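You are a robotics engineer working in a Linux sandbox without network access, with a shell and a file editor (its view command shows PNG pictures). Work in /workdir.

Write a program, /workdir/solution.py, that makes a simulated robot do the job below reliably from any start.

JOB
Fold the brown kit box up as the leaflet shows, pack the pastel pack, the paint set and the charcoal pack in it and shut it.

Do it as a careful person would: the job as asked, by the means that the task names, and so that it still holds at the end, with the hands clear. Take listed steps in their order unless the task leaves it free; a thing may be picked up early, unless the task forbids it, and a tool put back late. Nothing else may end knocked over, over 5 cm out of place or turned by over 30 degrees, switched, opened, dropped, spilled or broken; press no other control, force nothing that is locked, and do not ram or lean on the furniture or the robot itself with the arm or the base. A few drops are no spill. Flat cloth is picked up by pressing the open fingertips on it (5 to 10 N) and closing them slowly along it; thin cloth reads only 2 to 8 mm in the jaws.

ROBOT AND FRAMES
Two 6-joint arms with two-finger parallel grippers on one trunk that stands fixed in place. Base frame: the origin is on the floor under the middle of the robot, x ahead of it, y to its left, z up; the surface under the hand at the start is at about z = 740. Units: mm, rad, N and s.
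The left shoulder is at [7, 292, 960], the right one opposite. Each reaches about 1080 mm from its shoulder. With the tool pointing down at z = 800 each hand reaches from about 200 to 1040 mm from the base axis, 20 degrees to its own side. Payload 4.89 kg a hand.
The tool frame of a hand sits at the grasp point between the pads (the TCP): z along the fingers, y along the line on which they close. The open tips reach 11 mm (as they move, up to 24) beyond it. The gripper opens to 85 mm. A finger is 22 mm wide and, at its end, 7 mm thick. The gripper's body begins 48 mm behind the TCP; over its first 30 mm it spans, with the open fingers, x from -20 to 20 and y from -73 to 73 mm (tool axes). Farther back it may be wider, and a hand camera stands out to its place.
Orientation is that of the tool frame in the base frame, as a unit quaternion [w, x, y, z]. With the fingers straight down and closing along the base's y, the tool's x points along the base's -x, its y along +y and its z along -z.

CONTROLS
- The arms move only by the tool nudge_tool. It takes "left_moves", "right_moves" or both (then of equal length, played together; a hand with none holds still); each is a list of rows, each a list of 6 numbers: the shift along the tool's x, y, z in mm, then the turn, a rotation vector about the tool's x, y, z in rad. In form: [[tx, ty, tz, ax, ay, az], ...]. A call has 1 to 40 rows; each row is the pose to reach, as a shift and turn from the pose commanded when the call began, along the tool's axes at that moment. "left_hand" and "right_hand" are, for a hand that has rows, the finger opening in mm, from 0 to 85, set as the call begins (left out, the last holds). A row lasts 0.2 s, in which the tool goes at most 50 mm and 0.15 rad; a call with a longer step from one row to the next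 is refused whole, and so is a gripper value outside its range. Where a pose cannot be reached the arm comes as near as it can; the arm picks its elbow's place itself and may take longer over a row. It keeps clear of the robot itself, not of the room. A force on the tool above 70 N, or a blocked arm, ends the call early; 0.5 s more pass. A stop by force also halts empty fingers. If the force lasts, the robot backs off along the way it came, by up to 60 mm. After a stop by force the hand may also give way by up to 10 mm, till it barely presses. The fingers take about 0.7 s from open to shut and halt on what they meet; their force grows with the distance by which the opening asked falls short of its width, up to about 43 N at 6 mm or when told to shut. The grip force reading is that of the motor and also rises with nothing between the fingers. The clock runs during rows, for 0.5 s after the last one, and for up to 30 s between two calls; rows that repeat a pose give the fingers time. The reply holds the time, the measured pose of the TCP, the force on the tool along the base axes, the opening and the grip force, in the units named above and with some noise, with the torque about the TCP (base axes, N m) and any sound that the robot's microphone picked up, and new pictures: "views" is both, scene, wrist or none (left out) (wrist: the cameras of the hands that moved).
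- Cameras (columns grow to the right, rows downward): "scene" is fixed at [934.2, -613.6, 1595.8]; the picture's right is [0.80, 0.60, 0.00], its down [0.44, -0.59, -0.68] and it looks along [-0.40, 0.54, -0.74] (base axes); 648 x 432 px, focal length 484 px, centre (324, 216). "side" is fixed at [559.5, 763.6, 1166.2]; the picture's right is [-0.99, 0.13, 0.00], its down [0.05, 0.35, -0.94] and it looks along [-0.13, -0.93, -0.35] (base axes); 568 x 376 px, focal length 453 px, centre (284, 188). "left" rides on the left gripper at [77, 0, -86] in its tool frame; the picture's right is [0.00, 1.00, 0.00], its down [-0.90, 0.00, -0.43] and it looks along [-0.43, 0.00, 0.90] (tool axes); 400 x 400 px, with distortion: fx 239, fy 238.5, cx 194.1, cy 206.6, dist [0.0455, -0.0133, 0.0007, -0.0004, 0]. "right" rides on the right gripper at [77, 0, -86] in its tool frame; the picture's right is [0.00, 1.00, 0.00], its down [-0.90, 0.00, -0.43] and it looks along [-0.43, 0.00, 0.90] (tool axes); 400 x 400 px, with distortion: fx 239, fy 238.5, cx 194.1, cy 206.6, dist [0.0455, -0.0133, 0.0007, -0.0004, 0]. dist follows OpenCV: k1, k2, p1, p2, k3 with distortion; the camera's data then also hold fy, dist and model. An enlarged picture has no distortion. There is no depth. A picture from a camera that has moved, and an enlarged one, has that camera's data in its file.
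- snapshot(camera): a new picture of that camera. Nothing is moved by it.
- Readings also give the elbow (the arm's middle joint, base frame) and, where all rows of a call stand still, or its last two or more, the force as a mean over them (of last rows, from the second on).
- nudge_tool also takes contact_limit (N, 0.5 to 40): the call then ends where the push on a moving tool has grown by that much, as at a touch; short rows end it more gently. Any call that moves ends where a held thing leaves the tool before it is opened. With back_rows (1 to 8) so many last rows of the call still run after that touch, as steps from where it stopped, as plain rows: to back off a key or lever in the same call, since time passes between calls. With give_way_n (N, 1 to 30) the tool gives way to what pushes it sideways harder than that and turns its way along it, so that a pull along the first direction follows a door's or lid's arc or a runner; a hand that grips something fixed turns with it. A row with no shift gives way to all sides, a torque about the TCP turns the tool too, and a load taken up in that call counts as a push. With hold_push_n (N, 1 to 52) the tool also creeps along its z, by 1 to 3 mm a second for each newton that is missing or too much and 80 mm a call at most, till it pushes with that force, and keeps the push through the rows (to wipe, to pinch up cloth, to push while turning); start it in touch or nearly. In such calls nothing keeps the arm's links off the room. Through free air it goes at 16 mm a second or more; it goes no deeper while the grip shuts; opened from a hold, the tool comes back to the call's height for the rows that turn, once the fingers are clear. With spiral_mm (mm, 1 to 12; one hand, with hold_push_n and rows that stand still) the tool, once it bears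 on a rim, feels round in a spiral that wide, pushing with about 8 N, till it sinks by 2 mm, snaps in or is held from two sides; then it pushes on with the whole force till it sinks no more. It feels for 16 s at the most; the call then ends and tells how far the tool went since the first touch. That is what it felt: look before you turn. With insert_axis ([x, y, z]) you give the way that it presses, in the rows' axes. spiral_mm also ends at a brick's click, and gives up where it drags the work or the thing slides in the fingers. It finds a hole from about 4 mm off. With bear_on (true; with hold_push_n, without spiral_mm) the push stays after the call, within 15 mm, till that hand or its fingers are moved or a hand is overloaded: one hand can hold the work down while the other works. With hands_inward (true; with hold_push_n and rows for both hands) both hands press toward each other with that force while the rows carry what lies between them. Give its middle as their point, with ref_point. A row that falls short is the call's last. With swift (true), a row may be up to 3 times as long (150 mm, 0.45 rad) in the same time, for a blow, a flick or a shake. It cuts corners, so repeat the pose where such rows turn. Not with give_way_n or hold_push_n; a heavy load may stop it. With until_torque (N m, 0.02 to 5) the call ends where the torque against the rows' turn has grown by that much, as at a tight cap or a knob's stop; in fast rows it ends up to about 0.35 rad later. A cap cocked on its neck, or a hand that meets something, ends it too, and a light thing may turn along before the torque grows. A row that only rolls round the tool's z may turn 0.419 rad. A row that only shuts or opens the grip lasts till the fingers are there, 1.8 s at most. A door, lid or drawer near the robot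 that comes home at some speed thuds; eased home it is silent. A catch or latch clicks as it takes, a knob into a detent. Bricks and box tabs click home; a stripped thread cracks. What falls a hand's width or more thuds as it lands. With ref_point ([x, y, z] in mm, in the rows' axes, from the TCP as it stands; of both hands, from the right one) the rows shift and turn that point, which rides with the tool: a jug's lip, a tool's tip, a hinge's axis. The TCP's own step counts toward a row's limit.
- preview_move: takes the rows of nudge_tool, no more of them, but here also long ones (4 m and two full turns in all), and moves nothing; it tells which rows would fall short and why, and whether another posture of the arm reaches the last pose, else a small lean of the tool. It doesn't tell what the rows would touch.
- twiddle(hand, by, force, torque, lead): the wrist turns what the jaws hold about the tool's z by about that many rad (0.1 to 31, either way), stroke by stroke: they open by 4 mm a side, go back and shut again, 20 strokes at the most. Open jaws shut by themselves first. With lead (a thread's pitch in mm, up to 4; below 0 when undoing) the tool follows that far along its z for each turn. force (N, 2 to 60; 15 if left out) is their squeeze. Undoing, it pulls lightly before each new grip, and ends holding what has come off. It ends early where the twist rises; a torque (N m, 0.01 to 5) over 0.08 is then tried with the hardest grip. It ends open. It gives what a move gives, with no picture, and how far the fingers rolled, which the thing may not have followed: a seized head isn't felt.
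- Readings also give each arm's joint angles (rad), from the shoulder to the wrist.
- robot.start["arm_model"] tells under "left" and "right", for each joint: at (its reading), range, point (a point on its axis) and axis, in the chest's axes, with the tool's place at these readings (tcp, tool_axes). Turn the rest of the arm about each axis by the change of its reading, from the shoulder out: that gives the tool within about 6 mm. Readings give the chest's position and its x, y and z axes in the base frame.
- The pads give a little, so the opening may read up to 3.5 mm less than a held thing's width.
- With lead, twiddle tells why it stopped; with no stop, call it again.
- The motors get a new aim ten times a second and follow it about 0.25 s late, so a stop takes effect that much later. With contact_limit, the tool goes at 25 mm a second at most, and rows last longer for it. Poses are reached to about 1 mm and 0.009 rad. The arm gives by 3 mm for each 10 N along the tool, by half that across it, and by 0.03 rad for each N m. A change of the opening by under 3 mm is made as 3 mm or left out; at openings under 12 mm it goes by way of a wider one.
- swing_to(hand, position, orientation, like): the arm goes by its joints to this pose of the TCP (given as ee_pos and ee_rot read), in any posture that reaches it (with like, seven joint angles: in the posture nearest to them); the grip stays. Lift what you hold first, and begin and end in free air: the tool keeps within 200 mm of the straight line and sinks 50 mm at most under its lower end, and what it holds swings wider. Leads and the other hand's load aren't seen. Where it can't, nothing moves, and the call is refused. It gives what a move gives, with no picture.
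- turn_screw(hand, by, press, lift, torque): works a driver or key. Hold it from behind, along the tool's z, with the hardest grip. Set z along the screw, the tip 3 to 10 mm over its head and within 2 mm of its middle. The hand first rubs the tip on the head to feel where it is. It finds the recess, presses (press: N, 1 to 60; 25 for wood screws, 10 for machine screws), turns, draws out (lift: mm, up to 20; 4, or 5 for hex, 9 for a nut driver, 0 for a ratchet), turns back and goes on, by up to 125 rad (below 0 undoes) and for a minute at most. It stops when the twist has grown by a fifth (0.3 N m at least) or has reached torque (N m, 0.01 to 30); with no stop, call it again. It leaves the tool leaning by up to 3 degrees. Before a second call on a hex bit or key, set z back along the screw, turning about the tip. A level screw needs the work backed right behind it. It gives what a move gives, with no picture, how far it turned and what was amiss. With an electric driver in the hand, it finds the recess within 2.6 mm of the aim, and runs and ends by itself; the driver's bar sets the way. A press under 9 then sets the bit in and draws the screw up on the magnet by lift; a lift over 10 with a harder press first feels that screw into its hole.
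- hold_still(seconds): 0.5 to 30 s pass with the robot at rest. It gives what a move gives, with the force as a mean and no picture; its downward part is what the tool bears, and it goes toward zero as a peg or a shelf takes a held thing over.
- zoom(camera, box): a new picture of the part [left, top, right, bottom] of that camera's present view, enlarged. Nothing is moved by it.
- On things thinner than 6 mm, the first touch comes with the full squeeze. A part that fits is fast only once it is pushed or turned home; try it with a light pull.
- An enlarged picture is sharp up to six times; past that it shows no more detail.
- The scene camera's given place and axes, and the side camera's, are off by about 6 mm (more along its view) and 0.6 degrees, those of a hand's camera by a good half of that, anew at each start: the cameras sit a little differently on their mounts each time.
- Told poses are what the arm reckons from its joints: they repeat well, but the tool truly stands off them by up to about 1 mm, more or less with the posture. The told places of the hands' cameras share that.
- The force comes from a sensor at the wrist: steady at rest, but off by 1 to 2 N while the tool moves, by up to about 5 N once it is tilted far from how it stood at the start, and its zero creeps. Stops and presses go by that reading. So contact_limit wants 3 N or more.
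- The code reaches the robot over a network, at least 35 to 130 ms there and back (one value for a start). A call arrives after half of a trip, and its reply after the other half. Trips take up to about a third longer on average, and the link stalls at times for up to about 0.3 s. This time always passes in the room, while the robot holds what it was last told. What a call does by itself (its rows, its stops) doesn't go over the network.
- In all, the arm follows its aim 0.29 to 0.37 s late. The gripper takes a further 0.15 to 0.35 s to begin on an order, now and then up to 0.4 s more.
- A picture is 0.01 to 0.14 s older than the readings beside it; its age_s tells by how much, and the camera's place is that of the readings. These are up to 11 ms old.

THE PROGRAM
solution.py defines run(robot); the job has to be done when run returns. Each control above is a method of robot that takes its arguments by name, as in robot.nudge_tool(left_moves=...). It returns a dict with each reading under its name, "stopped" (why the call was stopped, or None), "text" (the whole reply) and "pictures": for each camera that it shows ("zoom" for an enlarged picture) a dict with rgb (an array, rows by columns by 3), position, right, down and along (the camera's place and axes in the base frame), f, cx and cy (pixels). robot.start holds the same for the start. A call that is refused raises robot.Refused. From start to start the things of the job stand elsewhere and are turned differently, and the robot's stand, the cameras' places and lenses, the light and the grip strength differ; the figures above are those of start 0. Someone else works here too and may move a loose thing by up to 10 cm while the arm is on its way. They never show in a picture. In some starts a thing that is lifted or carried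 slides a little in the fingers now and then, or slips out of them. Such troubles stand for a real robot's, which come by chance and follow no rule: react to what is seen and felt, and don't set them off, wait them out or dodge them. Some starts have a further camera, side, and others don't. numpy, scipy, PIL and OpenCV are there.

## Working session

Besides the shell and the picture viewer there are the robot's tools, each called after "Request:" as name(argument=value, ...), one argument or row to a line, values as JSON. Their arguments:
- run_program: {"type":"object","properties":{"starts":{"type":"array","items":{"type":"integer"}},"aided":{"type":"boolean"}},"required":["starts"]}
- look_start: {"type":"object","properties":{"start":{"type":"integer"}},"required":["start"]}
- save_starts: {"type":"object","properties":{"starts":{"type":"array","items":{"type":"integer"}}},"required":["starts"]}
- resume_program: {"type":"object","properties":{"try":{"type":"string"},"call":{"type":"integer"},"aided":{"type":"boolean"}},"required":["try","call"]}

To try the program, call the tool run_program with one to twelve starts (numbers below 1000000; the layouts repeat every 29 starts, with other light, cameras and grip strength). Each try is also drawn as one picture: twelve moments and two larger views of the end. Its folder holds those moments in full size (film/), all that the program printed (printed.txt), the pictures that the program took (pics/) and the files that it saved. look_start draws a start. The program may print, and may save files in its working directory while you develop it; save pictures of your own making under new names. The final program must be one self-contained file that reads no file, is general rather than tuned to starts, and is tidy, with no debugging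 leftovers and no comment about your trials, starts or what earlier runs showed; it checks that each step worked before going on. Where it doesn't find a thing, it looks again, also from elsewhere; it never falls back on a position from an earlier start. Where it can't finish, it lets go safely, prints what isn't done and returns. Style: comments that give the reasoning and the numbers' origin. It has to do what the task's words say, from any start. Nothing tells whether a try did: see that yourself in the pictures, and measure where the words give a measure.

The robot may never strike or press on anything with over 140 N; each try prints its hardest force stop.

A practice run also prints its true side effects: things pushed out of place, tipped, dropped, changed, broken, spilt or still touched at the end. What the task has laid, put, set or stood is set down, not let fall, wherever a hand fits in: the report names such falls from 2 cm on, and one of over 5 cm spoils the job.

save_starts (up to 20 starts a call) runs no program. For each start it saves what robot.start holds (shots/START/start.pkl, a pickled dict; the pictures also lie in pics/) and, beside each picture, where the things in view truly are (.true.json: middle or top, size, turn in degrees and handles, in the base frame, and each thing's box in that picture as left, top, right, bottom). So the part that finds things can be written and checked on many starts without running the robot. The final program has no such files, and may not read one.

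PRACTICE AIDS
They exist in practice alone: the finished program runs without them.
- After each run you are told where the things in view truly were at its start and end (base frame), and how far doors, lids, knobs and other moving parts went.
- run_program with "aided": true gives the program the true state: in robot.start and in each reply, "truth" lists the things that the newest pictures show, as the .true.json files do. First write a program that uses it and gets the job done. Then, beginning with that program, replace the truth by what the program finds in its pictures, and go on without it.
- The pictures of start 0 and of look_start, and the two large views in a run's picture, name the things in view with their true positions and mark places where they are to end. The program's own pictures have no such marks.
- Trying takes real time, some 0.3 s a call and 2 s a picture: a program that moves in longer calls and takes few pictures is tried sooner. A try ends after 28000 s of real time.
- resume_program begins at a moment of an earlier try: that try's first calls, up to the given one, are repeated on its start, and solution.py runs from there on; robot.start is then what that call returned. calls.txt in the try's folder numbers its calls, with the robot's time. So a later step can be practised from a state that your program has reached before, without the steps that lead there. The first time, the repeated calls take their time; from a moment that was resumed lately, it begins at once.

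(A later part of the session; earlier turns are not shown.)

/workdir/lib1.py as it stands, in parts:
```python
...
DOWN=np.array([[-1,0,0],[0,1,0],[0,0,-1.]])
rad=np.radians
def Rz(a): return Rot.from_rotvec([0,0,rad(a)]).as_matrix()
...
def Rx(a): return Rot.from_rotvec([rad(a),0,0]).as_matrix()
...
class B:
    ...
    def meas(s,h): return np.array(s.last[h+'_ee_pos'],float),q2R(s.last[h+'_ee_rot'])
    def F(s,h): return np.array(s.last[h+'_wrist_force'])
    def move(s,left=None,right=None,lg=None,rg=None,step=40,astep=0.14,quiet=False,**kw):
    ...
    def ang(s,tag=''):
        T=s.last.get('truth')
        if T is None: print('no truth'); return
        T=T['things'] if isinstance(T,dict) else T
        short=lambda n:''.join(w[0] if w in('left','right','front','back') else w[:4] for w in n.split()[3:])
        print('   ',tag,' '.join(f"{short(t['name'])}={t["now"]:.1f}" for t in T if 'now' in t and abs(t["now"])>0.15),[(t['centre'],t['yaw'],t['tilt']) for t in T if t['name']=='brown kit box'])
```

Request:
run_program(
  starts=[5],
  aided=true,
)

```text
start 5: the program ran to its end; ended at 77 s after 55 calls; force stops 0; side effects: kit box is still touched; picture: runs/009_start5/film.png
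truly, at the start (base frame, mm): brown kit box middle [457.0, -26.0, 741.0], turned -90.0 degrees; pastel pack middle [366.0, 190.0, 749.0], turned -136.0 degrees; brown kit box inside top [458.0, -26.0, 742.0], turned -90.0 degrees; paint set middle [394.0, -314.0, 748.0], turned -43.0 degrees; charcoal pack middle [509.0, -335.0, 748.0], turned 11.0 degrees; brown kit box left lid wing middle [639.0, 77.0, 741.0], turned to 0.0 degrees (shut 90.0, open 0.0); leaflet middle [854.0, -24.0, 873.0], turned -95.0 degrees; brown kit box lid middle [636.0, -26.0, 741.0], turned to -0.0 degrees (shut 90.0, open 0.0); brown kit box lid flap middle [719.0, -26.0, 741.0], turned to -0.0 degrees (shut 90.0, open 0.0); brown kit box left back ear middle [548.0, 86.0, 741.0], turned to 0.0 degrees (shut 90.0, open 0.0); brown kit box back wall middle [548.0, -26.0, 741.0], turned to -0.0 degrees (shut 90.0, open 0.0); brown kit box right back ear middle [547.0, -138.0, 741.0], turned to 0.0 degrees (shut 90.0, open 0.0); brown kit box right lid wing middle [639.0, -128.0, 741.0], turned to 0.0 degrees (shut 90.0, open 0.0); brown kit box right side middle [457.0, -138.0, 741.0], turned to -0.0 degrees (shut 90.0, open 0.0); brown kit box left side middle [457.0, 87.0, 741.0], turned to -0.0 degrees (shut 90.0, open 0.0); brown kit box right front ear middle [365.0, -138.0, 741.0], turned to -0.0 degrees (shut 90.0, open 0.0)
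truly, at the end (base frame, mm): brown kit box middle [457.0, -30.0, 741.0], turned -90.0 degrees; pastel pack middle [366.0, 190.0, 749.0], turned -136.0 degrees; brown kit box inside top [458.0, -30.0, 742.0], turned -90.0 degrees; paint set middle [394.0, -314.0, 748.0], turned -43.0 degrees; charcoal pack middle [509.0, -335.0, 748.0], turned 11.0 degrees; brown kit box left side middle [457.0, 83.0, 741.0], turned to 0.6 degrees (shut 90.0, open 0.0); brown kit box right side middle [458.0, -142.0, 741.0], turned to -0.0 degrees (shut 90.0, open 0.0); brown kit box front wall middle [366.0, -30.0, 741.0], turned to 0.0 degrees (shut 90.0, open 0.0); brown kit box back wall middle [548.0, -29.0, 741.0], turned to -0.0 degrees (shut 90.0, open 0.0); brown kit box left back ear middle [547.0, 83.0, 741.0], turned to 0.0 degrees (shut 90.0, open 0.0); brown kit box left front ear middle [365.0, 82.0, 741.0], turned to 0.0 degrees (shut 90.0, open 0.0); brown kit box right front ear middle [366.0, -142.0, 741.0], turned to 0.0 degrees (shut 90.0, open 0.0); brown kit box right back ear middle [548.0, -141.0, 741.0], turned to 0.0 degrees (shut 90.0, open 0.0); brown kit box wall top middle [337.0, -30.0, 741.0], turned to -0.0 degrees (shut 90.0, open 0.0); brown kit box inner wall middle [309.0, -30.0, 741.0], turned to 0.0 degrees (shut 90.0, open 0.0); brown kit box lid middle [636.0, -29.0, 741.0], turned to 0.0 degrees (shut 90.0, open 0.0)
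truly, parts that move: brown kit box left lid wing turns from 90 (shut) to 0 (open) degrees: 0 at the start, 0 to 0 on the way, 0 at the end; brown kit box lid turns from 90 (shut) to 0 (open) degrees: -0 at the start, -0 to -0 on the way, 0 at the end; brown kit box lid flap turns from 90 (shut) to 0 (open) degrees: -0 at the start, -0 to -0 on the way, -0 at the end; brown kit box left back ear turns from 90 (shut) to 0 (open) degrees: 0 at the start, 0 to 0 on the way, 0 at the end; brown kit box back wall turns from 90 (shut) to 0 (open) degrees: -0 at the start, -0 to -0 on the way, -0 at the end; brown kit box right back ear turns from 90 (shut) to 0 (open) degrees: 0 at the start, 0 to 0 on the way, 0 at the end; brown kit box right lid wing turns from 90 (shut) to 0 (open) degrees: 0 at the start, 0 to 0 on the way, 0 at the end; brown kit box right side turns from 90 (shut) to 0 (open) degrees: -0 at the start, -0 to -0 on the way, -0 at the end
-0.4  0.4] F[ 0.2 -0.3  0. ] g0.0  
     lside=1.0 [([457.0, -28.0, 741.0], -90.0, 0)]
     lside=1.0 [([457.0, -28.0, 741.0], -90.0, 0)]
tilt 8
#33 t=48.5 l cmd[457.  117.9 765.1] err[ 0.1 -0.3  0.1] F[0.3 0.8 0.2] g0.0  
#34 t=49.5 l cmd[457.  117.9 765.6] err[ 0.2 -0.3 -0.4] F[0.5 0.4 0. ] g0.0  
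     lside=0.6 [([457.0, -30.0, 741.0], -90.0, 0)]
#35 t=50.4 l cmd[457.  117.9 766.1] err[ 0.3 -0.3  0. ] F[ 0.5  0.6 -0.3] g0.0  
     lside=0.6 [([457.0, -30.0, 741.0], -90.0, 0)]
#36 t=51.4 l cmd[457.  117.9 766.6] err[ 0.3 -0.3 -0.5] F[ 0.5  0.9 -0.2] g0.0  
     lside=0.6 [([457.0, -30.0, 741.0], -90.0, 0)]
#37 t=52.4 l cmd[457.  117.9 767.1] err[ 0.3 -0.4  0.1] F[ 0.6  0.5 -0.1] g0.0  
     lside=0.6 [([457.0, -30.0, 741.0], -90.0, 0)]
#38 t=53.6 l cmd[457.  117.8 768.1] err[ 0.4 -0.3  0. ] F[ 0.6  0.7 -0.4] g0.0  
     lside=0.6 [([457.0, -30.0, 741.0], -90.0, 0)]
#39 t=54.9 l cmd[457.  117.7 770.1] err[ 0.2 -0.1 -0.2] F[0.5 0.7 0. ] g0.0  
     lside=0.6 [([457.0, -30.0, 741.0], -90.0, 0)]
#40 t=56.5 l cmd[457.  117.3 773.1] err[ 0.1  0.2 -0.1] F[ 0.3  0.8 -0.2] g0.0  
     lside=0.6 [([457.0, -30.0, 741.0], -90.0, 0)]
#41 t=58.3 l cmd[457.  116.5 777.1] err[ 0.3 -0.  -0.1] F[0.6 0.7 0.3] g0.0  
     lside=0.6 [([457.0, -30.0, 741.0], -90.0, 0)]
     lside=0.6 [([457.0, -30.0, 741.0], -90.0, 0)]
tilt -25
#46 t=66.2 l cmd[457.  130.2 766.4] err[0.  0.2 1.3] F[-0.1 -1.  -0.1] g0.0  
#47 t=67.1 l cmd[457.  130.2 766.9] err[0.  0.3 0.8] F[-0.4 -0.9 -0.1] g0.0  
     lside=0.6 [([457.0, -30.0, 741.0], -90.0, 0)]
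#48 t=68.1 l cmd[457.  130.2 767.4] err[0.  0.4 1.5] F[-0.4 -0.8 -0.3] g0.0  
     lside=0.6 [([457.0, -30.0, 741.0], -90.0, 0)]
#49 t=69.1 l cmd[457.  130.2 767.9] err[0.1 0.4 1.1] F[-0.4 -0.7 -0.2] g0.0  
     lside=0.6 [([457.0, -30.0, 741.0], -90.0, 0)]
#50 t=70.1 l cmd[457.  130.2 768.4] err[0.  0.4 1.3] F[-0.8 -1.  -0.3] g0.0  
     lside=0.6 [([457.0, -30.0, 741.0], -90.0, 0)]
#51 t=71.2 l cmd[457.  130.2 769.4] err[-0.2  0.4  1.4] F[-0.6 -0.8 -0.4] g0.0  
     lside=0.6 [([457.0, -30.0, 741.0], -90.0, 0)]
#52 t=72.6 l cmd[457.  130.  771.4] err[ 0.5 -0.3  1.2] F[-0.6 -0.8  0. ] g0.0  
     lside=0.6 [([457.0, -30.0, 741.0], -90.0, 0)]
#53 t=74.2 l cmd[457.  129.6 774.4] err[0.6 0.1 1.6] F[-0.5 -0.7  0.4] g0.0  
     lside=0.6 [([457.0, -30.0, 741.0], -90.0, 0)]
#54 t=76.0 l cmd[457.  128.9 778.4] err[ 0.1 -0.6  1.1] F[-0.4 -0.8 -0.1] g0.0  
     lside=0.6 [([457.0, -30.0, 741.0], -90.0, 0)]
     lside=0.6 [([457.0, -30.0, 741.0], -90.0, 0)]
```

```bash
cd /workdir; head -44 runs/009_start5/printed.txt | cut -c1-130
```

```text
#1 t=3.1 l cmd[457.  139.  823.6] err[ 0.  -0.2 -0.3] F[ 0.4 -0.1  0.2] g0.0 r cmd[457.  -74.1 822.2] err[ 0.5 -0.   0.3] F[ 0.1 -
      [([457.0, -26.0, 741.0], -90.0, 0)]
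#2 t=4.3 l cmd[457.  130.  771.6] err[-0.5 -0.6  0.1] F[0.2 0.  0.1] g0.0 r cmd[457.  -74.1 774.2] err[ 0.  -0.3  0.1] F[0.2 0.1 0
#3 t=6.5 r cmd[457.  -74.1 755.2] err[ 0.1 -0.7  9.5] F[-3.1 -4.  25.2] g0.0  
tilt 0
#7 t=13.3 l cmd[457.  121.3 763.9] err[ 0.2  0.6 -0.1] F[0.2 3.6 0.7] g0.0  
#8 t=14.3 l cmd[457.  121.3 764.4] err[ 0.2  0.6 -0.6] F[0.3 3.5 0.5] g0.0  
      [([457.0, -28.0, 741.0], -90.0, 0)]
#9 t=15.3 l cmd[457.  121.3 764.9] err[-0.2  0.5 -0.6] F[ 0.6  3.5 -0.1] g0.0  
     lside=0.4 [([457.0, -28.0, 741.0], -90.0, 0)]
#10 t=16.2 l cmd[457.  121.3 765.4] err[ 0.2  0.4 -0.6] F[ 0.1  3.1 -0.1] g0.0  
     lside=0.9 [([457.0, -28.0, 741.0], -90.0, 0)]
#11 t=17.2 l cmd[457.  121.3 765.9] err[ 0.   0.2 -0.7] F[0.2 3.2 0. ] g0.0  
     lside=1.0 [([457.0, -28.0, 741.0], -90.0, 0)]
#12 t=18.4 l cmd[457.  121.2 766.9] err[-0.2 -0.5 -0.3] F[0.2 0.4 0.2] g0.0  
     lside=1.1 [([457.0, -28.0, 741.0], -90.0, 0)]
#13 t=19.8 l cmd[457.  121.1 768.9] err[ 0.3 -0.6 -0.5] F[0.1 0.3 0.5] g0.0  
     lside=1.0 [([457.0, -28.0, 741.0], -90.0, 0)]
#14 t=21.4 l cmd[457.  120.7 771.9] err[ 0.3 -0.2 -0.7] F[-0.1  0.1 -0.3] g0.0  
     lside=1.0 [([457.0, -28.0, 741.0], -90.0, 0)]
#15 t=23.2 l cmd[457.  119.9 775.9] err[ 0.  -0.1 -0.6] F[ 0.4  0.3 -0.4] g0.0  
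     lside=1.0 [([457.0, -28.0, 741.0], -90.0, 0)]
     lside=1.0 [([457.0, -28.0, 741.0], -90.0, 0)]
tilt -8
#20 t=30.7 l cmd[457.  124.5 765. ] err[-0.3  0.   0.3] F[-0.2  0.2 -0.1] g0.0  
#21 t=31.6 l cmd[457.  124.5 765.5] err[-0.3  0.  -0.2] F[-0.4  0.2  0.2] g0.0  
     lside=1.0 [([457.0, -28.0, 741.0], -90.0, 0)]
#22 t=32.6 l cmd[457.  124.5 766. ] err[-0.3  0.   0.1] F[-0.1  0.  -0.2] g0.0  
     lside=1.0 [([457.0, -28.0, 741.0], -90.0, 0)]
#23 t=33.6 l cmd[457.  124.5 766.5] err[-0.3  0.  -0.4] F[-0.1  0.  -0.2] g0.0  
     lside=1.0 [([457.0, -28.0, 741.0], -90.0, 0)]
#24 t=34.6 l cmd[457.  124.4 767. ] err[-0.5  0.1  0.3] F[ 0.   0.2 -0.2] g0.0  
     lside=1.0 [([457.0, -28.0, 741.0], -90.0, 0)]
#25 t=35.8 l cmd[457.  124.4 768. ] err[-0.2 -0.1  0.3] F[ 0.1  0.  -0.3] g0.0  
     lside=1.0 [([457.0, -28.0, 741.0], -90.0, 0)]
#26 t=37.1 l cmd[457.  124.2 770. ] err[ 0.2 -0.8  0.2] F[ 0.   0.  -0.4] g0.0  
     lside=1.0 [([457.0, -28.0, 741.0], -90.0, 0)]
#27 t=38.7 l cmd[457.  123.9 773. ] err[ 0.2 -0.3  0.3] F[ 0.2 -0.1 -0.2] g0.0  
     lside=1.0 [([457.0, -28.0, 741.0], -90.0, 0)]
#28 t=40.5 l cmd[457.  123.1 777. ] err[ 0.5 -0.4  0.4] F[ 0.2 -0.3  0. ] g0.0  
     lside=1.0 [([457.0, -28.0, 741.0], -90.0, 0)]
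     lside=1.0 [([457.0, -28.0, 741.0], -90.0, 0)]
tilt 8
#33 t=48.5 l cmd[457.  117.9 765.1] err[ 0.1 -0.3  0.1] F[0.3 0.8 0.2] g0.0  
```

```bash
cd /workdir; python3 - <<'E'
s=open('lib1.py').read()
s=s.replace("""        print('   ',tag,""","""        print('   ',tag,'FL',s.F('left'),'FR',s.F('right'),""")
open('lib1.py','w').write(s)
E
cat lib1.py > solution.py; cat >> solution.py <<'E'
def run(robot):
    b=B(robot); O=np.array([457,-26,740.])
    RR=Rx(15)@Rz(90)@DOWN
    def T(p,R,l=23.6,x=0,y=0): return (O+np.array(p,float)-R[:,2]*l-R[:,0]*x-R[:,1]*y,R)
    RL=Rz(-90)@DOWN
    b.move(left=T([0,165,60],RL),right=T([0,-40,60],RR),lg=0,rg=0,views='both'); b.ang()
    b.move(left=T([0,156,8],RL),right=T([0,-40,12],RR))
    b.move(right=T([0,-40,-5],RR),step=3)
    TT=lambda v,z:T([0,v,z],RL,x=-11)
    b.move(left=TT(146,8),quiet=True)
    b.move(left=TT(146,-10),contact_limit=4,step=2,quiet=True)
    z=b.meas('left')[0][2]-TT(146,0)[0][2]+0.0
    b.move(left=TT(146,z),quiet=True)
    for push in (0,1,2,3,4):
        b.move(left=[TT(139.3-push,z)]*2,step=1); b.ang()
    for k in (1,2,3,5,8,12):
        a=np.arcsin(k/53)
        b.move(left=TT(139.3-push-53*(1-np.cos(a)),z+k),step=1); b.ang()
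    b.move(left=TT(150,14),quiet=True);b.ang()
E
```

```text
(no output)
```

Request:
run_program(
  starts=[5],
  aided=true,
)

```text
start 5: the program ran to its end; ended at 27 s after 18 calls; force stops 0; side effects: kit box is still touched; picture: runs/010_start5/film.png
truly, at the start (base frame, mm): brown kit box middle [457.0, -26.0, 741.0], turned -90.0 degrees; pastel pack middle [366.0, 190.0, 749.0], turned -136.0 degrees; brown kit box inside top [458.0, -26.0, 742.0], turned -90.0 degrees; paint set middle [394.0, -314.0, 748.0], turned -43.0 degrees; charcoal pack middle [509.0, -335.0, 748.0], turned 11.0 degrees; brown kit box left lid wing middle [639.0, 77.0, 741.0], turned to 0.0 degrees (shut 90.0, open 0.0); leaflet middle [854.0, -24.0, 873.0], turned -95.0 degrees; brown kit box lid middle [636.0, -26.0, 741.0], turned to -0.0 degrees (shut 90.0, open 0.0); brown kit box lid flap middle [719.0, -26.0, 741.0], turned to -0.0 degrees (shut 90.0, open 0.0); brown kit box left back ear middle [548.0, 86.0, 741.0], turned to 0.0 degrees (shut 90.0, open 0.0); brown kit box back wall middle [548.0, -26.0, 741.0], turned to -0.0 degrees (shut 90.0, open 0.0); brown kit box right back ear middle [547.0, -138.0, 741.0], turned to 0.0 degrees (shut 90.0, open 0.0); brown kit box right lid wing middle [639.0, -128.0, 741.0], turned to 0.0 degrees (shut 90.0, open 0.0); brown kit box right side middle [457.0, -138.0, 741.0], turned to -0.0 degrees (shut 90.0, open 0.0); brown kit box left side middle [457.0, 87.0, 741.0], turned to -0.0 degrees (shut 90.0, open 0.0); brown kit box right front ear middle [365.0, -138.0, 741.0], turned to -0.0 degrees (shut 90.0, open 0.0)
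truly, at the end (base frame, mm): brown kit box middle [457.0, -30.0, 741.0], turned -90.0 degrees; pastel pack middle [366.0, 190.0, 749.0], turned -136.0 degrees; brown kit box inside top [459.0, -30.0, 742.0], turned -90.0 degrees; paint set middle [394.0, -314.0, 748.0], turned -43.0 degrees; charcoal pack middle [509.0, -335.0, 748.0], turned 11.0 degrees; brown kit box left side middle [457.0, 83.0, 742.0], turned to 1.2 degrees (shut 90.0, open 0.0); brown kit box right side middle [458.0, -143.0, 741.0], turned to 0.0 degrees (shut 90.0, open 0.0); brown kit box front wall middle [366.0, -30.0, 741.0], turned to 0.0 degrees (shut 90.0, open 0.0); brown kit box back wall middle [549.0, -30.0, 741.0], turned to 0.0 degrees (shut 90.0, open 0.0); brown kit box left back ear middle [548.0, 82.0, 742.0], turned to 0.0 degrees (shut 90.0, open 0.0); brown kit box left front ear middle [366.0, 82.0, 742.0], turned to 0.0 degrees (shut 90.0, open 0.0); brown kit box right back ear middle [548.0, -142.0, 741.0], turned to 0.0 degrees (shut 90.0, open 0.0); brown kit box right front ear middle [366.0, -142.0, 741.0], turned to 0.0 degrees (shut 90.0, open 0.0); brown kit box wall top middle [337.0, -30.0, 741.0], turned to -0.0 degrees (shut 90.0, open 0.0); brown kit box inner wall middle [309.0, -30.0, 741.0], turned to -0.0 degrees (shut 90.0, open 0.0); brown kit box lid middle [636.0, -30.0, 741.0], turned to -0.0 degrees (shut 90.0, open 0.0)
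truly, parts that move: brown kit box left lid wing turns from 90 (shut) to 0 (open) degrees: 0 at the start, 0 to 0 on the way, 0 at the end; brown kit box lid turns from 90 (shut) to 0 (open) degrees: -0 at the start, -0 to -0 on the way, -0 at the end; brown kit box lid flap turns from 90 (shut) to 0 (open) degrees: -0 at the start, -0 to -0 on the way, -0 at the end; brown kit box left back ear turns from 90 (shut) to 0 (open) degrees: 0 at the start, 0 to 0 on the way, 0 at the end; brown kit box back wall turns from 90 (shut) to 0 (open) degrees: -0 at the start, -0 to -0 on the way, 0 at the end; brown kit box right back ear turns from 90 (shut) to 0 (open) degrees: 0 at the start, 0 to 0 on the way, 0 at the end; brown kit box right lid wing turns from 90 (shut) to 0 (open) degrees: 0 at the start, 0 to 0 on the way, 0 at the end; brown kit box right side turns from 90 (shut) to 0 (open) degrees: -0 at the start, -0 to -0 on the way, 0 at the end
#1 t=3.1 l cmd[457.  139.  823.6] err[ 0.2 -0.3  0.1] F[ 0.2  0.2 -0.1] g0.0 r cmd[457.  -72.1 822.8] err[ 0.2 -0.1  0.2] F[ 0.2 -0.7  0.4] g0.0  
     FL [ 0.2  0.2 -0.1] FR [ 0.2 -0.7  0.4]  [([457.0, -26.0, 741.0], -90.0, 0)]
#2 t=4.3 l cmd[457.  130.  771.6] err[-0.5  0.2 -0.1] F[0.  0.1 0. ] g0.0 r cmd[457.  -72.1 774.8] err[0.4 0.2 0.3] F[0.  0.1 0.6] g0.0  
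#3 t=6.3 r cmd[457.  -72.1 757.8] err[0.6 0.  9.7] F[-5.9 -1.7 27.5] g0.0  
#7 t=12.6 l cmd[457.  124.3 763.6] err[-0.2 -0.1  0.3] F[0.4 1.2 0.2] g0.0  
     FL [0.4 1.2 0.2] FR [ 0.  -0.3  2.8]  [([457.0, -26.0, 741.0], -90.0, 0)]
#8 t=13.8 l cmd[457.  123.3 763.6] err[0.1 0.5 0.3] F[-0.2  1.9  0.4] g0.0  
     FL [-0.2  1.9  0.4] FR [-0.1 -0.8  2.5]  [([457.0, -26.0, 741.0], -90.0, 0)]
#9 t=14.9 l cmd[457.  122.3 763.6] err[ 0.2 -0.  -0.1] F[-0.8  2.8  2.1] g0.0  
     FL [-0.8  2.8  2.1] FR [-0.2 -0.6  2.3]  [([457.0, -28.0, 741.0], -90.0, 0)]
#10 t=16.1 l cmd[457.  121.3 763.6] err[-0.1 -0.   0.1] F[0.6 2.  0.6] g0.0  
     FL [0.6 2.  0.6] FR [-0.1 -0.7  2.3]  [([457.0, -29.0, 741.0], -90.0, 0)]
#11 t=17.3 l cmd[457.  120.3 763.6] err[0.1 0.3 0.1] F[0.  2.3 0.3] g0.0  
     FL [0.  2.3 0.3] FR [ 0.1 -0.7  2.3]  [([457.0, -29.0, 741.0], -90.0, 0)]
#12 t=18.5 l cmd[457.  120.3 764.6] err[ 0.1  0.3 -0.9] F[0.2 2.2 0.4] g0.0  
     FL [0.2 2.2 0.4] FR [-0.1 -1.   2.2]  [([457.0, -29.0, 741.0], -90.0, 0)]
#13 t=19.6 l cmd[457.  120.3 765.6] err[-0.2 -0.1 -0.5] F[0.3 2.  0.4] g0.0  
     FL [0.3 2.  0.4] FR [-0.2 -0.9  2.3] lside=1.1 [([457.0, -30.0, 741.0], -90.0, 0)]
#14 t=20.8 l cmd[457.  120.2 766.6] err[-0.1  0.1 -0.1] F[0.1 0.1 0. ] g0.0  
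     FL [0.1 0.1 0. ] FR [-0.1 -0.5  2.5] lside=1.2 [([457.0, -30.0, 741.0], -90.0, 0)]
#15 t=22.2 l cmd[457.  120.1 768.6] err[-0.1  0.  -0.2] F[-0.1  0.1 -0.1] g0.0  
     FL [-0.1  0.1 -0.1] FR [-0.2 -0.4  2.6] lside=1.2 [([457.0, -30.0, 741.0], -90.0, 0)]
#16 t=23.8 l cmd[457.  119.7 771.6] err[ 0.3 -0.4 -0.6] F[0.  0.5 0.3] g0.0  
     FL [0.  0.5 0.3] FR [0.1 0.  2.2] lside=1.2 [([457.0, -30.0, 741.0], -90.0, 0)]
#17 t=25.5 l cmd[457.  118.9 775.6] err[ 0.5 -0.3 -0.4] F[-0.1  0.   0.1] g0.0  
     FL [-0.1  0.   0.1] FR [-0.1 -0.3  2.6] lside=1.2 [([457.0, -30.0, 741.0], -90.0, 0)]
     FL [ 0.7 -0.3  0.2] FR [-0.2 -0.1  2.3] lside=1.2 [([457.0, -30.0, 741.0], -90.0, 0)]
```

```bash
cd /workdir; cat lib1.py > solution.py; cat >> solution.py <<'E'
def run(robot):
    b=B(robot); O=np.array([457,-26,740.])
    RR=Rx(15)@Rz(90)@DOWN
    def T(p,R,l=23.6,x=0,y=0): return (O+np.array(p,float)-R[:,2]*l-R[:,0]*x-R[:,1]*y,R)
    RL=Rz(-90)@DOWN
    b.move(left=T([0,165,60],RL),right=T([0,-40,60],RR),lg=0,rg=0,views='both'); b.ang()
    b.move(left=T([0,156,8],RL),right=T([0,-40,8],RR))
    r=b.move(right=[b.cmd['right']]*3,hold_push_n=25,bear_on=True,insert_axis=[float(x) for x in RR.T@[0,0,-1]]); print(r['text'].split('\n')[-2:])
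    TT=lambda v,z:T([0,v,z],RL,x=-11)
    b.move(left=TT(146,8),quiet=True); b.ang()
    b.move(left=TT(146,-10),contact_limit=4,step=2,quiet=True); b.ang()
    z=b.meas('left')[0][2]-TT(146,0)[0][2]+0.0
    b.move(left=TT(146,z),quiet=True)
    for push in (0,1,2,3):
        b.move(left=[TT(139.3-push,z)]*2,step=1,quiet=True); b.ang()
    for k in (1,2,3,5,8,12,20):
        a=np.arcsin(k/53)
        b.move(left=TT(139.3-push-53*(1-np.cos(a)),z+k),step=1,quiet=True); b.ang(k)
    b.move(left=TT(150,22),quiet=True);b.ang()
E
```

```text
(no output)
```

Request:
run_program(
  starts=[5],
  aided=true,
)

```text
start 5: the program ran to its end; ended at 27 s after 18 calls; force stops 0; side effects: kit box is still touched; picture: runs/011_start5/film.png
truly, at the start (base frame, mm): brown kit box middle [457.0, -26.0, 741.0], turned -90.0 degrees; pastel pack middle [366.0, 190.0, 749.0], turned -136.0 degrees; brown kit box inside top [458.0, -26.0, 742.0], turned -90.0 degrees; paint set middle [394.0, -314.0, 748.0], turned -43.0 degrees; charcoal pack middle [509.0, -335.0, 748.0], turned 11.0 degrees; brown kit box left lid wing middle [639.0, 77.0, 741.0], turned to 0.0 degrees (shut 90.0, open 0.0); leaflet middle [854.0, -24.0, 873.0], turned -95.0 degrees; brown kit box lid middle [636.0, -26.0, 741.0], turned to -0.0 degrees (shut 90.0, open 0.0); brown kit box lid flap middle [719.0, -26.0, 741.0], turned to -0.0 degrees (shut 90.0, open 0.0); brown kit box left back ear middle [548.0, 86.0, 741.0], turned to 0.0 degrees (shut 90.0, open 0.0); brown kit box back wall middle [548.0, -26.0, 741.0], turned to -0.0 degrees (shut 90.0, open 0.0); brown kit box right back ear middle [547.0, -138.0, 741.0], turned to 0.0 degrees (shut 90.0, open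 0.0); brown kit box right lid wing middle [639.0, -128.0, 741.0], turned to 0.0 degrees (shut 90.0, open 0.0); brown kit box right side middle [457.0, -138.0, 741.0], turned to -0.0 degrees (shut 90.0, open 0.0); brown kit box left side middle [457.0, 87.0, 741.0], turned to -0.0 degrees (shut 90.0, open 0.0); brown kit box right front ear middle [365.0, -138.0, 741.0], turned to -0.0 degrees (shut 90.0, open 0.0)
truly, at the end (base frame, mm): brown kit box middle [457.0, -26.0, 741.0], turned -90.0 degrees; pastel pack middle [366.0, 190.0, 749.0], turned -136.0 degrees; brown kit box inside top [459.0, -26.0, 742.0], turned -90.0 degrees; paint set middle [394.0, -314.0, 748.0], turned -43.0 degrees; charcoal pack middle [509.0, -335.0, 748.0], turned 11.0 degrees; brown kit box left side middle [458.0, 86.0, 743.0], turned to 3.5 degrees (shut 90.0, open 0.0); brown kit box right side middle [457.0, -139.0, 741.0], turned to 0.0 degrees (shut 90.0, open 0.0); brown kit box back wall middle [549.0, -27.0, 741.0], turned to 0.0 degrees (shut 90.0, open 0.0); brown kit box front wall middle [366.0, -26.0, 741.0], turned to -0.0 degrees (shut 90.0, open 0.0); brown kit box left front ear middle [366.0, 86.0, 743.0], turned to 0.0 degrees (shut 90.0, open 0.0); brown kit box left back ear middle [548.0, 85.0, 743.0], turned to 0.0 degrees (shut 90.0, open 0.0); brown kit box right back ear middle [547.0, -139.0, 741.0], turned to 0.0 degrees (shut 90.0, open 0.0); brown kit box right front ear middle [366.0, -138.0, 741.0], turned to -0.0 degrees (shut 90.0, open 0.0); brown kit box wall top middle [337.0, -26.0, 741.0], turned to -0.0 degrees (shut 90.0, open 0.0); brown kit box inner wall middle [309.0, -26.0, 741.0], turned to -0.0 degrees (shut 90.0, open 0.0);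 brown kit box lid middle [636.0, -27.0, 741.0], turned to -0.0 degrees (shut 90.0, open 0.0)
truly, parts that move: brown kit box left lid wing turns from 90 (shut) to 0 (open) degrees: 0 at the start, 0 to 0 on the way, 0 at the end; brown kit box lid turns from 90 (shut) to 0 (open) degrees: -0 at the start, -0 to -0 on the way, -0 at the end; brown kit box lid flap turns from 90 (shut) to 0 (open) degrees: -0 at the start, -0 to -0 on the way, -0 at the end; brown kit box left back ear turns from 90 (shut) to 0 (open) degrees: 0 at the start, 0 to 0 on the way, 0 at the end; brown kit box back wall turns from 90 (shut) to 0 (open) degrees: -0 at the start, -0 to -0 on the way, 0 at the end; brown kit box right back ear turns from 90 (shut) to 0 (open) degrees: 0 at the start, 0 to 0 on the way, 0 at the end; brown kit box right lid wing turns from 90 (shut) to 0 (open) degrees: 0 at the start, 0 to 0 on the way, 0 at the end; brown kit box right side turns from 90 (shut) to 0 (open) degrees: -0 at the start, -0 to -0 on the way, 0 at the end
#1 t=3.1 l cmd[457.  139.  823.6] err[ 0.2 -0.3  0.1] F[ 0.2  0.2 -0.1] g0.0 r cmd[457.  -72.1 822.8] err[ 0.2 -0.1  0.2] F[ 0.2 -0.7  0.4] g0.0  
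     FL [ 0.2  0.2 -0.1] FR [ 0.2 -0.7  0.4]  [([457.0, -26.0, 741.0], -90.0, 0)]
#2 t=4.3 l cmd[457.  130.  771.6] err[-0.5  0.2 -0.1] F[0. 0. 0.] g0.0 r cmd[457.  -72.1 770.8] err[0.6 0.3 0.4] F[0.1 0.1 0.6] g0.0  
#3 t=5.7 r cmd[457.  -72.1 770.8] err[ 0.5  0.  -3.3] F[-5.6 -1.5 27.1] g0.0  
['chest position: [-0.2, 0.1, 960.0]', 'chest axes: [[1.0, 0.0, 0.0005], [0.0, 1.0, 0.0], [-0.0005, 0.0, 1.0]]']
     FL [-0.1  0.2  0.2] FR [-3.3  0.  24.8]  [([457.0, -26.0, 741.0], -90.0, 0)]
     FL [0.5 0.1 0.2] FR [-3.  -0.4 25.1]  [([457.0, -26.0, 741.0], -90.0, 0)]
     FL [-0.2  2.8  1.6] FR [-2.9 -0.1 24.9]  [([457.0, -26.0, 741.0], -90.0, 0)]
     FL [-0.1  3.   0.2] FR [-2.9 -0.1 24.8]  [([457.0, -26.0, 741.0], -90.0, 0)]
     FL [0.7 6.7 0.5] FR [-3.  -0.3 24.7]  [([457.0, -26.0, 741.0], -90.0, 0)]
     FL [-0.5  9.3  1.3] FR [-2.6 -0.6 24.8]  [([457.0, -26.0, 741.0], -90.0, 0)]
    1 FL [0.  9.3 0.2] FR [-2.8 -1.  24.6] lside=0.6 [([457.0, -26.0, 741.0], -90.0, 0)]
    2 FL [-0.3  9.4  0.3] FR [-2.6 -1.  24.7] lside=1.3 [([457.0, -26.0, 741.0], -90.0, 0)]
    3 FL [-0.1  9.4  0.3] FR [-2.6 -1.7 24.9] lside=2.0 [([457.0, -26.0, 741.0], -90.0, 0)]
    5 FL [2.3 8.1 0.3] FR [-2.5 -1.6 24.7] lside=4.6 [([457.0, -26.0, 741.0], -90.0, 0)]
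    8 FL [ 0.8  6.9 -0.5] FR [-2.6 -1.9 24.9] lside=8.3 [([457.0, -26.0, 741.0], -90.0, 0)]
    12 FL [0.6 8.6 0.1] FR [-2.3 -1.8 24.7] lside=12.3 [([457.0, -26.0, 741.0], -90.0, 0)]
    20 FL [0.3 0.3 0.4] FR [-2.6 -2.2 24.9] lside=3.5 [([457.0, -26.0, 741.0], -90.0, 0)]
     FL [0.3 0.  0.4] FR [-4.3 -3.7 24.6] lside=3.5 [([457.0, -26.0, 741.0], -90.0, 0)]
```

```bash
cd /workdir; cat lib1.py > solution.py; cat >> solution.py <<'E'
def run(robot):
    b=B(robot); O=np.array([457,-26,740.])
    RR=Rx(20)@Rz(90)@DOWN
    def T(p,R,l=23.6,x=0,y=0): return (O+np.array(p,float)-R[:,2]*l-R[:,0]*x-R[:,1]*y,R)
    RL=Rz(-90)@DOWN
    b.move(left=T([0,165,60],RL),right=T([0,-60,60],RR),lg=0,rg=0,views='both'); b.ang()
    b.move(left=T([0,156,8],RL),right=T([0,-60,8],RR))
    r=b.move(right=[b.cmd['right']]*3,hold_push_n=25,bear_on=True,insert_axis=[float(x) for x in RR.T@[0,0,-1]])
    TT=lambda v,z:T([0,v,z],RL,x=-11)
    b.move(left=TT(146,8),quiet=True); b.ang()
    b.move(left=TT(146,-10),contact_limit=4,step=2,quiet=True); b.ang()
    z=b.meas('left')[0][2]-TT(146,0)[0][2]+0.0
    b.move(left=TT(146,z),quiet=True)
    push=2.5
    b.move(left=[TT(139.3-push,z)]*2,step=2,quiet=True); b.ang()
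    b.move(left=[TT(139.3-push-53*(1-np.cos(np.arcsin(k/53))),z+k) for k in range(1,11)],quiet=True); b.ang('lift')
    b.move(left=[TT(144,10),TT(144,z+0.5)],quiet=True,step=4);b.ang()
    b.move(left=[TT(139.3-push,z+0.5)]*2,step=2,quiet=True); b.ang()
    def C(th):
        a=rad(th)
        if th<=90:
            s=np.interp(th,[0,40,90],[3.5,3.5,15]); pu=np.interp(th,[0,30,50],[push,push,-0.8])
            return TT(86+53.3*np.cos(a)-pu,z+1+53.3*np.sin(a)-s)
        return TT(86+38*np.cos(a)+0.8*np.sin(a),z+1+38*np.sin(a)-0.8*np.cos(a))
    for th in range(10,61,10):
        b.move(left=[C(t) for t in np.arange(max(4,th-8),th+1,2)],quiet=True); b.ang(th)
    cur=60
    for th in (75,90,105,120,135,150,165):
        b.move(left=[C(t) for t in np.arange(cur,th+1,5)]+[C(th)]*2,quiet=True); b.ang(th)
        cur=max(th-75,45)
        b.move(left=[C(t) for t in np.arange(th,cur-1,-5)],quiet=True); b.ang(f'  back {cur}')
    robot.hold_still(seconds=10); b.move(left=C(cur),quiet=True,views='both'); b.ang()
E
```

```text
(no output)
```

Request:
run_program(
  starts=[5],
  aided=true,
)

```text
start 5: the program ran to its end; ended at 93 s after 32 calls; force stops 0; side effects: kit box is still touched; picture: runs/012_start5/film.png
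truly, at the start (base frame, mm): brown kit box middle [457.0, -26.0, 741.0], turned -90.0 degrees; pastel pack middle [366.0, 190.0, 749.0], turned -136.0 degrees; brown kit box inside top [458.0, -26.0, 742.0], turned -90.0 degrees; paint set middle [394.0, -314.0, 748.0], turned -43.0 degrees; charcoal pack middle [509.0, -335.0, 748.0], turned 11.0 degrees; brown kit box left lid wing middle [639.0, 77.0, 741.0], turned to 0.0 degrees (shut 90.0, open 0.0); leaflet middle [854.0, -24.0, 873.0], turned -95.0 degrees; brown kit box lid middle [636.0, -26.0, 741.0], turned to -0.0 degrees (shut 90.0, open 0.0); brown kit box lid flap middle [719.0, -26.0, 741.0], turned to -0.0 degrees (shut 90.0, open 0.0); brown kit box left back ear middle [548.0, 86.0, 741.0], turned to 0.0 degrees (shut 90.0, open 0.0); brown kit box back wall middle [548.0, -26.0, 741.0], turned to -0.0 degrees (shut 90.0, open 0.0); brown kit box right back ear middle [547.0, -138.0, 741.0], turned to 0.0 degrees (shut 90.0, open 0.0); brown kit box right lid wing middle [639.0, -128.0, 741.0], turned to 0.0 degrees (shut 90.0, open 0.0); brown kit box right side middle [457.0, -138.0, 741.0], turned to -0.0 degrees (shut 90.0, open 0.0); brown kit box left side middle [457.0, 87.0, 741.0], turned to -0.0 degrees (shut 90.0, open 0.0); brown kit box right front ear middle [365.0, -138.0, 741.0], turned to -0.0 degrees (shut 90.0, open 0.0)
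truly, at the end (base frame, mm): brown kit box middle [458.0, -25.0, 741.0], turned -90.0 degrees; pastel pack middle [366.0, 190.0, 749.0], turned -136.0 degrees; brown kit box inside top [459.0, -25.0, 742.0], turned -90.0 degrees; paint set middle [394.0, -314.0, 748.0], turned -43.0 degrees; charcoal pack middle [509.0, -335.0, 748.0], turned 11.0 degrees; brown kit box right side middle [458.0, -138.0, 741.0], turned to 0.0 degrees (shut 90.0, open 0.0); brown kit box left side middle [458.0, 87.0, 742.0], turned to 1.2 degrees (shut 90.0, open 0.0); brown kit box right back ear middle [549.0, -138.0, 741.0], turned to 0.0 degrees (shut 90.0, open 0.0); brown kit box right front ear middle [367.0, -138.0, 741.0], turned to -0.0 degrees (shut 90.0, open 0.0); brown kit box left front ear middle [366.0, 87.0, 742.0], turned to -0.0 degrees (shut 90.0, open 0.0); brown kit box left back ear middle [548.0, 87.0, 742.0], turned to 0.0 degrees (shut 90.0, open 0.0); brown kit box front wall middle [367.0, -26.0, 741.0], turned to -0.0 degrees (shut 90.0, open 0.0); brown kit box back wall middle [549.0, -25.0, 741.0], turned to 0.0 degrees (shut 90.0, open 0.0); brown kit box wall top middle [338.0, -26.0, 741.0], turned to -0.0 degrees (shut 90.0, open 0.0); brown kit box inner wall middle [309.0, -26.0, 741.0], turned to -0.0 degrees (shut 90.0, open 0.0); brown kit box right lid wing middle [640.0, -128.0, 741.0], turned to 0.0 degrees (shut 90.0, open 0.0)
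truly, parts that move: brown kit box left lid wing turns from 90 (shut) to 0 (open) degrees: 0 at the start, 0 to 0 on the way, 0 at the end; brown kit box lid turns from 90 (shut) to 0 (open) degrees: -0 at the start, -0 to -0 on the way, -0 at the end; brown kit box lid flap turns from 90 (shut) to 0 (open) degrees: -0 at the start, -0 to -0 on the way, -0 at the end; brown kit box left back ear turns from 90 (shut) to 0 (open) degrees: 0 at the start, 0 to 0 on the way, 0 at the end; brown kit box back wall turns from 90 (shut) to 0 (open) degrees: -0 at the start, -0 to -0 on the way, 0 at the end; brown kit box right back ear turns from 90 (shut) to 0 (open) degrees: 0 at the start, 0 to 0 on the way, 0 at the end; brown kit box right lid wing turns from 90 (shut) to 0 (open) degrees: 0 at the start, 0 to 0 on the way, 0 at the end; brown kit box right side turns from 90 (shut) to 0 (open) degrees: -0 at the start, -0 to -0 on the way, 0 at the end
6  0.2 -2.2] F[-6.4 -1.7 26.8] g0.0  
     FL [0.3 0.2 0.4] FR [-6.3 -1.6 26.6]  [([457.0, -26.0, 741.0], -90.0, 0)]
     FL [0.4 0.1 0.1] FR [-5.7 -1.7 24.9]  [([457.0, -26.0, 741.0], -90.0, 0)]
     FL [0.1 7.4 0.6] FR [-5.4 -1.6 24.6]  [([457.0, -26.0, 741.0], -90.0, 0)]
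    lift FL [ 1.6  9.6 -0.2] FR [-5.1 -2.6 24.8] lside=9.8 [([457.0, -26.0, 741.0], -90.0, 0)]
     FL [0.3 0.2 0.2] FR [-2.5 -2.3 24.3]  [([457.0, -26.0, 741.0], -90.0, 0)]
     FL [-0.2  7.3  0.6] FR [-2.4 -2.6 24.1]  [([457.0, -26.0, 741.0], -90.0, 0)]
    10 FL [ 0.4  0.3 -0.1] FR [-2.5 -2.5 24.4] lside=1.2 [([458.0, -26.0, 741.0], -90.0, 0)]
    20 FL [0.5 0.4 0. ] FR [-2.4 -2.4 24.1] lside=1.2 [([458.0, -26.0, 741.0], -90.0, 0)]
    30 FL [ 0.3  0.2 -0.5] FR [-2.3 -2.1 23.8] lside=1.2 [([458.0, -26.0, 741.0], -90.0, 0)]
    40 FL [0.1 0.3 0.1] FR [-2.1 -2.  23.9] lside=1.2 [([458.0, -26.0, 741.0], -90.0, 0)]
    50 FL [0.3 0.5 0.1] FR [-2.1 -2.  23.9] lside=1.2 [([458.0, -26.0, 741.0], -90.0, 0)]
    60 FL [0.4 0.6 0.1] FR [-2.1 -2.  23.8] lside=1.2 [([458.0, -26.0, 741.0], -90.0, 0)]
    75 FL [0.3 0.1 0.2] FR [-1.9 -1.9 23.9] lside=1.2 [([458.0, -26.0, 741.0], -90.0, 0)]
      back 45 FL [0.4 0.  0.3] FR [-2.  -1.8 24. ] lside=1.2 [([458.0, -26.0, 741.0], -90.0, 0)]
    90 FL [0.3 0.3 0.2] FR [-2.  -1.8 24.1] lside=1.2 [([458.0, -26.0, 741.0], -90.0, 0)]
      back 45 FL [0.6 0.2 0.2] FR [-1.7 -1.7 24.1] lside=1.2 [([458.0, -26.0, 741.0], -90.0, 0)]
    105 FL [ 0.2  0.3 -0.1] FR [-1.4 -1.7 24.1] lside=1.2 [([458.0, -26.0, 741.0], -90.0, 0)]
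      back 45 FL [-0.1 -0.3  0.3] FR [-1.6 -1.8 24.2] lside=1.2 [([458.0, -26.0, 741.0], -90.0, 0)]
    120 FL [-0.1  0.2  0.1] FR [-1.6 -1.3 23.6] lside=1.2 [([458.0, -26.0, 741.0], -90.0, 0)]
      back 45 FL [0.  0.  0.3] FR [-1.  -1.4 23.9] lside=1.2 [([458.0, -26.0, 741.0], -90.0, 0)]
    135 FL [0.3 0.3 0.1] FR [-1.1 -1.3 24. ] lside=1.2 [([458.0, -26.0, 741.0], -90.0, 0)]
      back 60 FL [ 0.  -0.3  0. ] FR [-1.3 -1.4 23.9] lside=1.2 [([458.0, -26.0, 741.0], -90.0, 0)]
    150 FL [0.5 0.1 0.4] FR [-1.2 -1.1 23.7] lside=1.2 [([458.0, -26.0, 741.0], -90.0, 0)]
      back 75 FL [ 0.7 -0.3 -0.1] FR [-0.9 -0.9 23.7] lside=1.2 [([458.0, -26.0, 741.0], -90.0, 0)]
    165 FL [ 0.3 -0.1  0.2] FR [-1.1 -0.9 23.8] lside=1.2 [([458.0, -26.0, 741.0], -90.0, 0)]
      back 90 FL [0.1 0.  0. ] FR [-1.2 -0.7 24.2] lside=1.2 [([458.0, -25.0, 741.0], -90.0, 0)]
     FL [ 0.  -0.1  0. ] FR [-0.7 -0.5 23.8] lside=1.2 [([458.0, -25.0, 741.0], -90.0, 0)]
```

```bash
cd /workdir; python3 - <<'E'
s=open('lib1.py').read()
s+='''    def A(s,name):
        return [t['now'] for t in s.last['truth'] if t['name']=='brown kit box '+name][0]
'''
open('lib1.py','w').write(s)
E
cat lib1.py > solution.py; cat >> solution.py <<'E'
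def run(robot):
    b=B(robot); O=np.array([457,-26,740.])
    RR=Rx(20)@Rz(90)@DOWN
    def T(p,R,l=23.6,x=0,y=0): return (O+np.array(p,float)-R[:,2]*l-R[:,0]*x-R[:,1]*y,R)
    RL=Rx(2)@Rz(-90)@DOWN
    b.move(left=T([0,165,60],RL),right=T([0,-60,60],RR),lg=0,rg=0,views='both',quiet=True)
    b.move(left=T([0,156,8],RL),right=T([0,-60,8],RR),quiet=True)
    r=b.move(right=[b.cmd['right']]*3,hold_push_n=20,bear_on=True,insert_axis=[float(x) for x in RR.T@[0,0,-1]],quiet=True)
    TT=lambda v,z:T([0,v,z],RL,x=-11)
    b.move(left=TT(146,8),quiet=True)
    b.move(left=TT(146,-10),contact_limit=4,step=2,quiet=True)
    z=b.meas('left')[0][2]-TT(146,0)[0][2]+0.0
    push=3
    b.move(left=[TT(146,z-1),TT(139.3-push,z-1),TT(139.3-push,z-1)],step=2,quiet=True); b.ang()
    def C(th):
        a=rad(th)
        if th<=90:
            s=np.interp(th,[0,40,90],[0,0,15]); pu=np.interp(th,[0,35,55],[push,push,-0.8])
            return TT(86+53.3*np.cos(a)-pu,z+53.3*np.sin(a)-s)
        return TT(86+38*np.cos(a)+0.8*np.sin(a),z+1+38*np.sin(a)-0.8*np.cos(a))
    for th in range(5,61,5):
        b.move(left=[C(t) for t in np.arange(th-4,th+1,2)],quiet=True); b.ang(th)
        if b.A('left side')<th-15: return
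    cur=60
    for th in (75,90,105,120,135,150,165):
        b.move(left=[C(t) for t in np.arange(cur,th+1,5)]+[C(th)]*2,quiet=True); b.ang(th)
        cur=max(th-75,45)
        b.move(left=[C(t) for t in np.arange(th,cur-1,-5)],quiet=True); b.ang(f'  back {cur}')
    robot.hold_still(seconds=10); b.move(left=C(cur),quiet=True,views='both'); b.ang()
E
```

```text
(no output)
```

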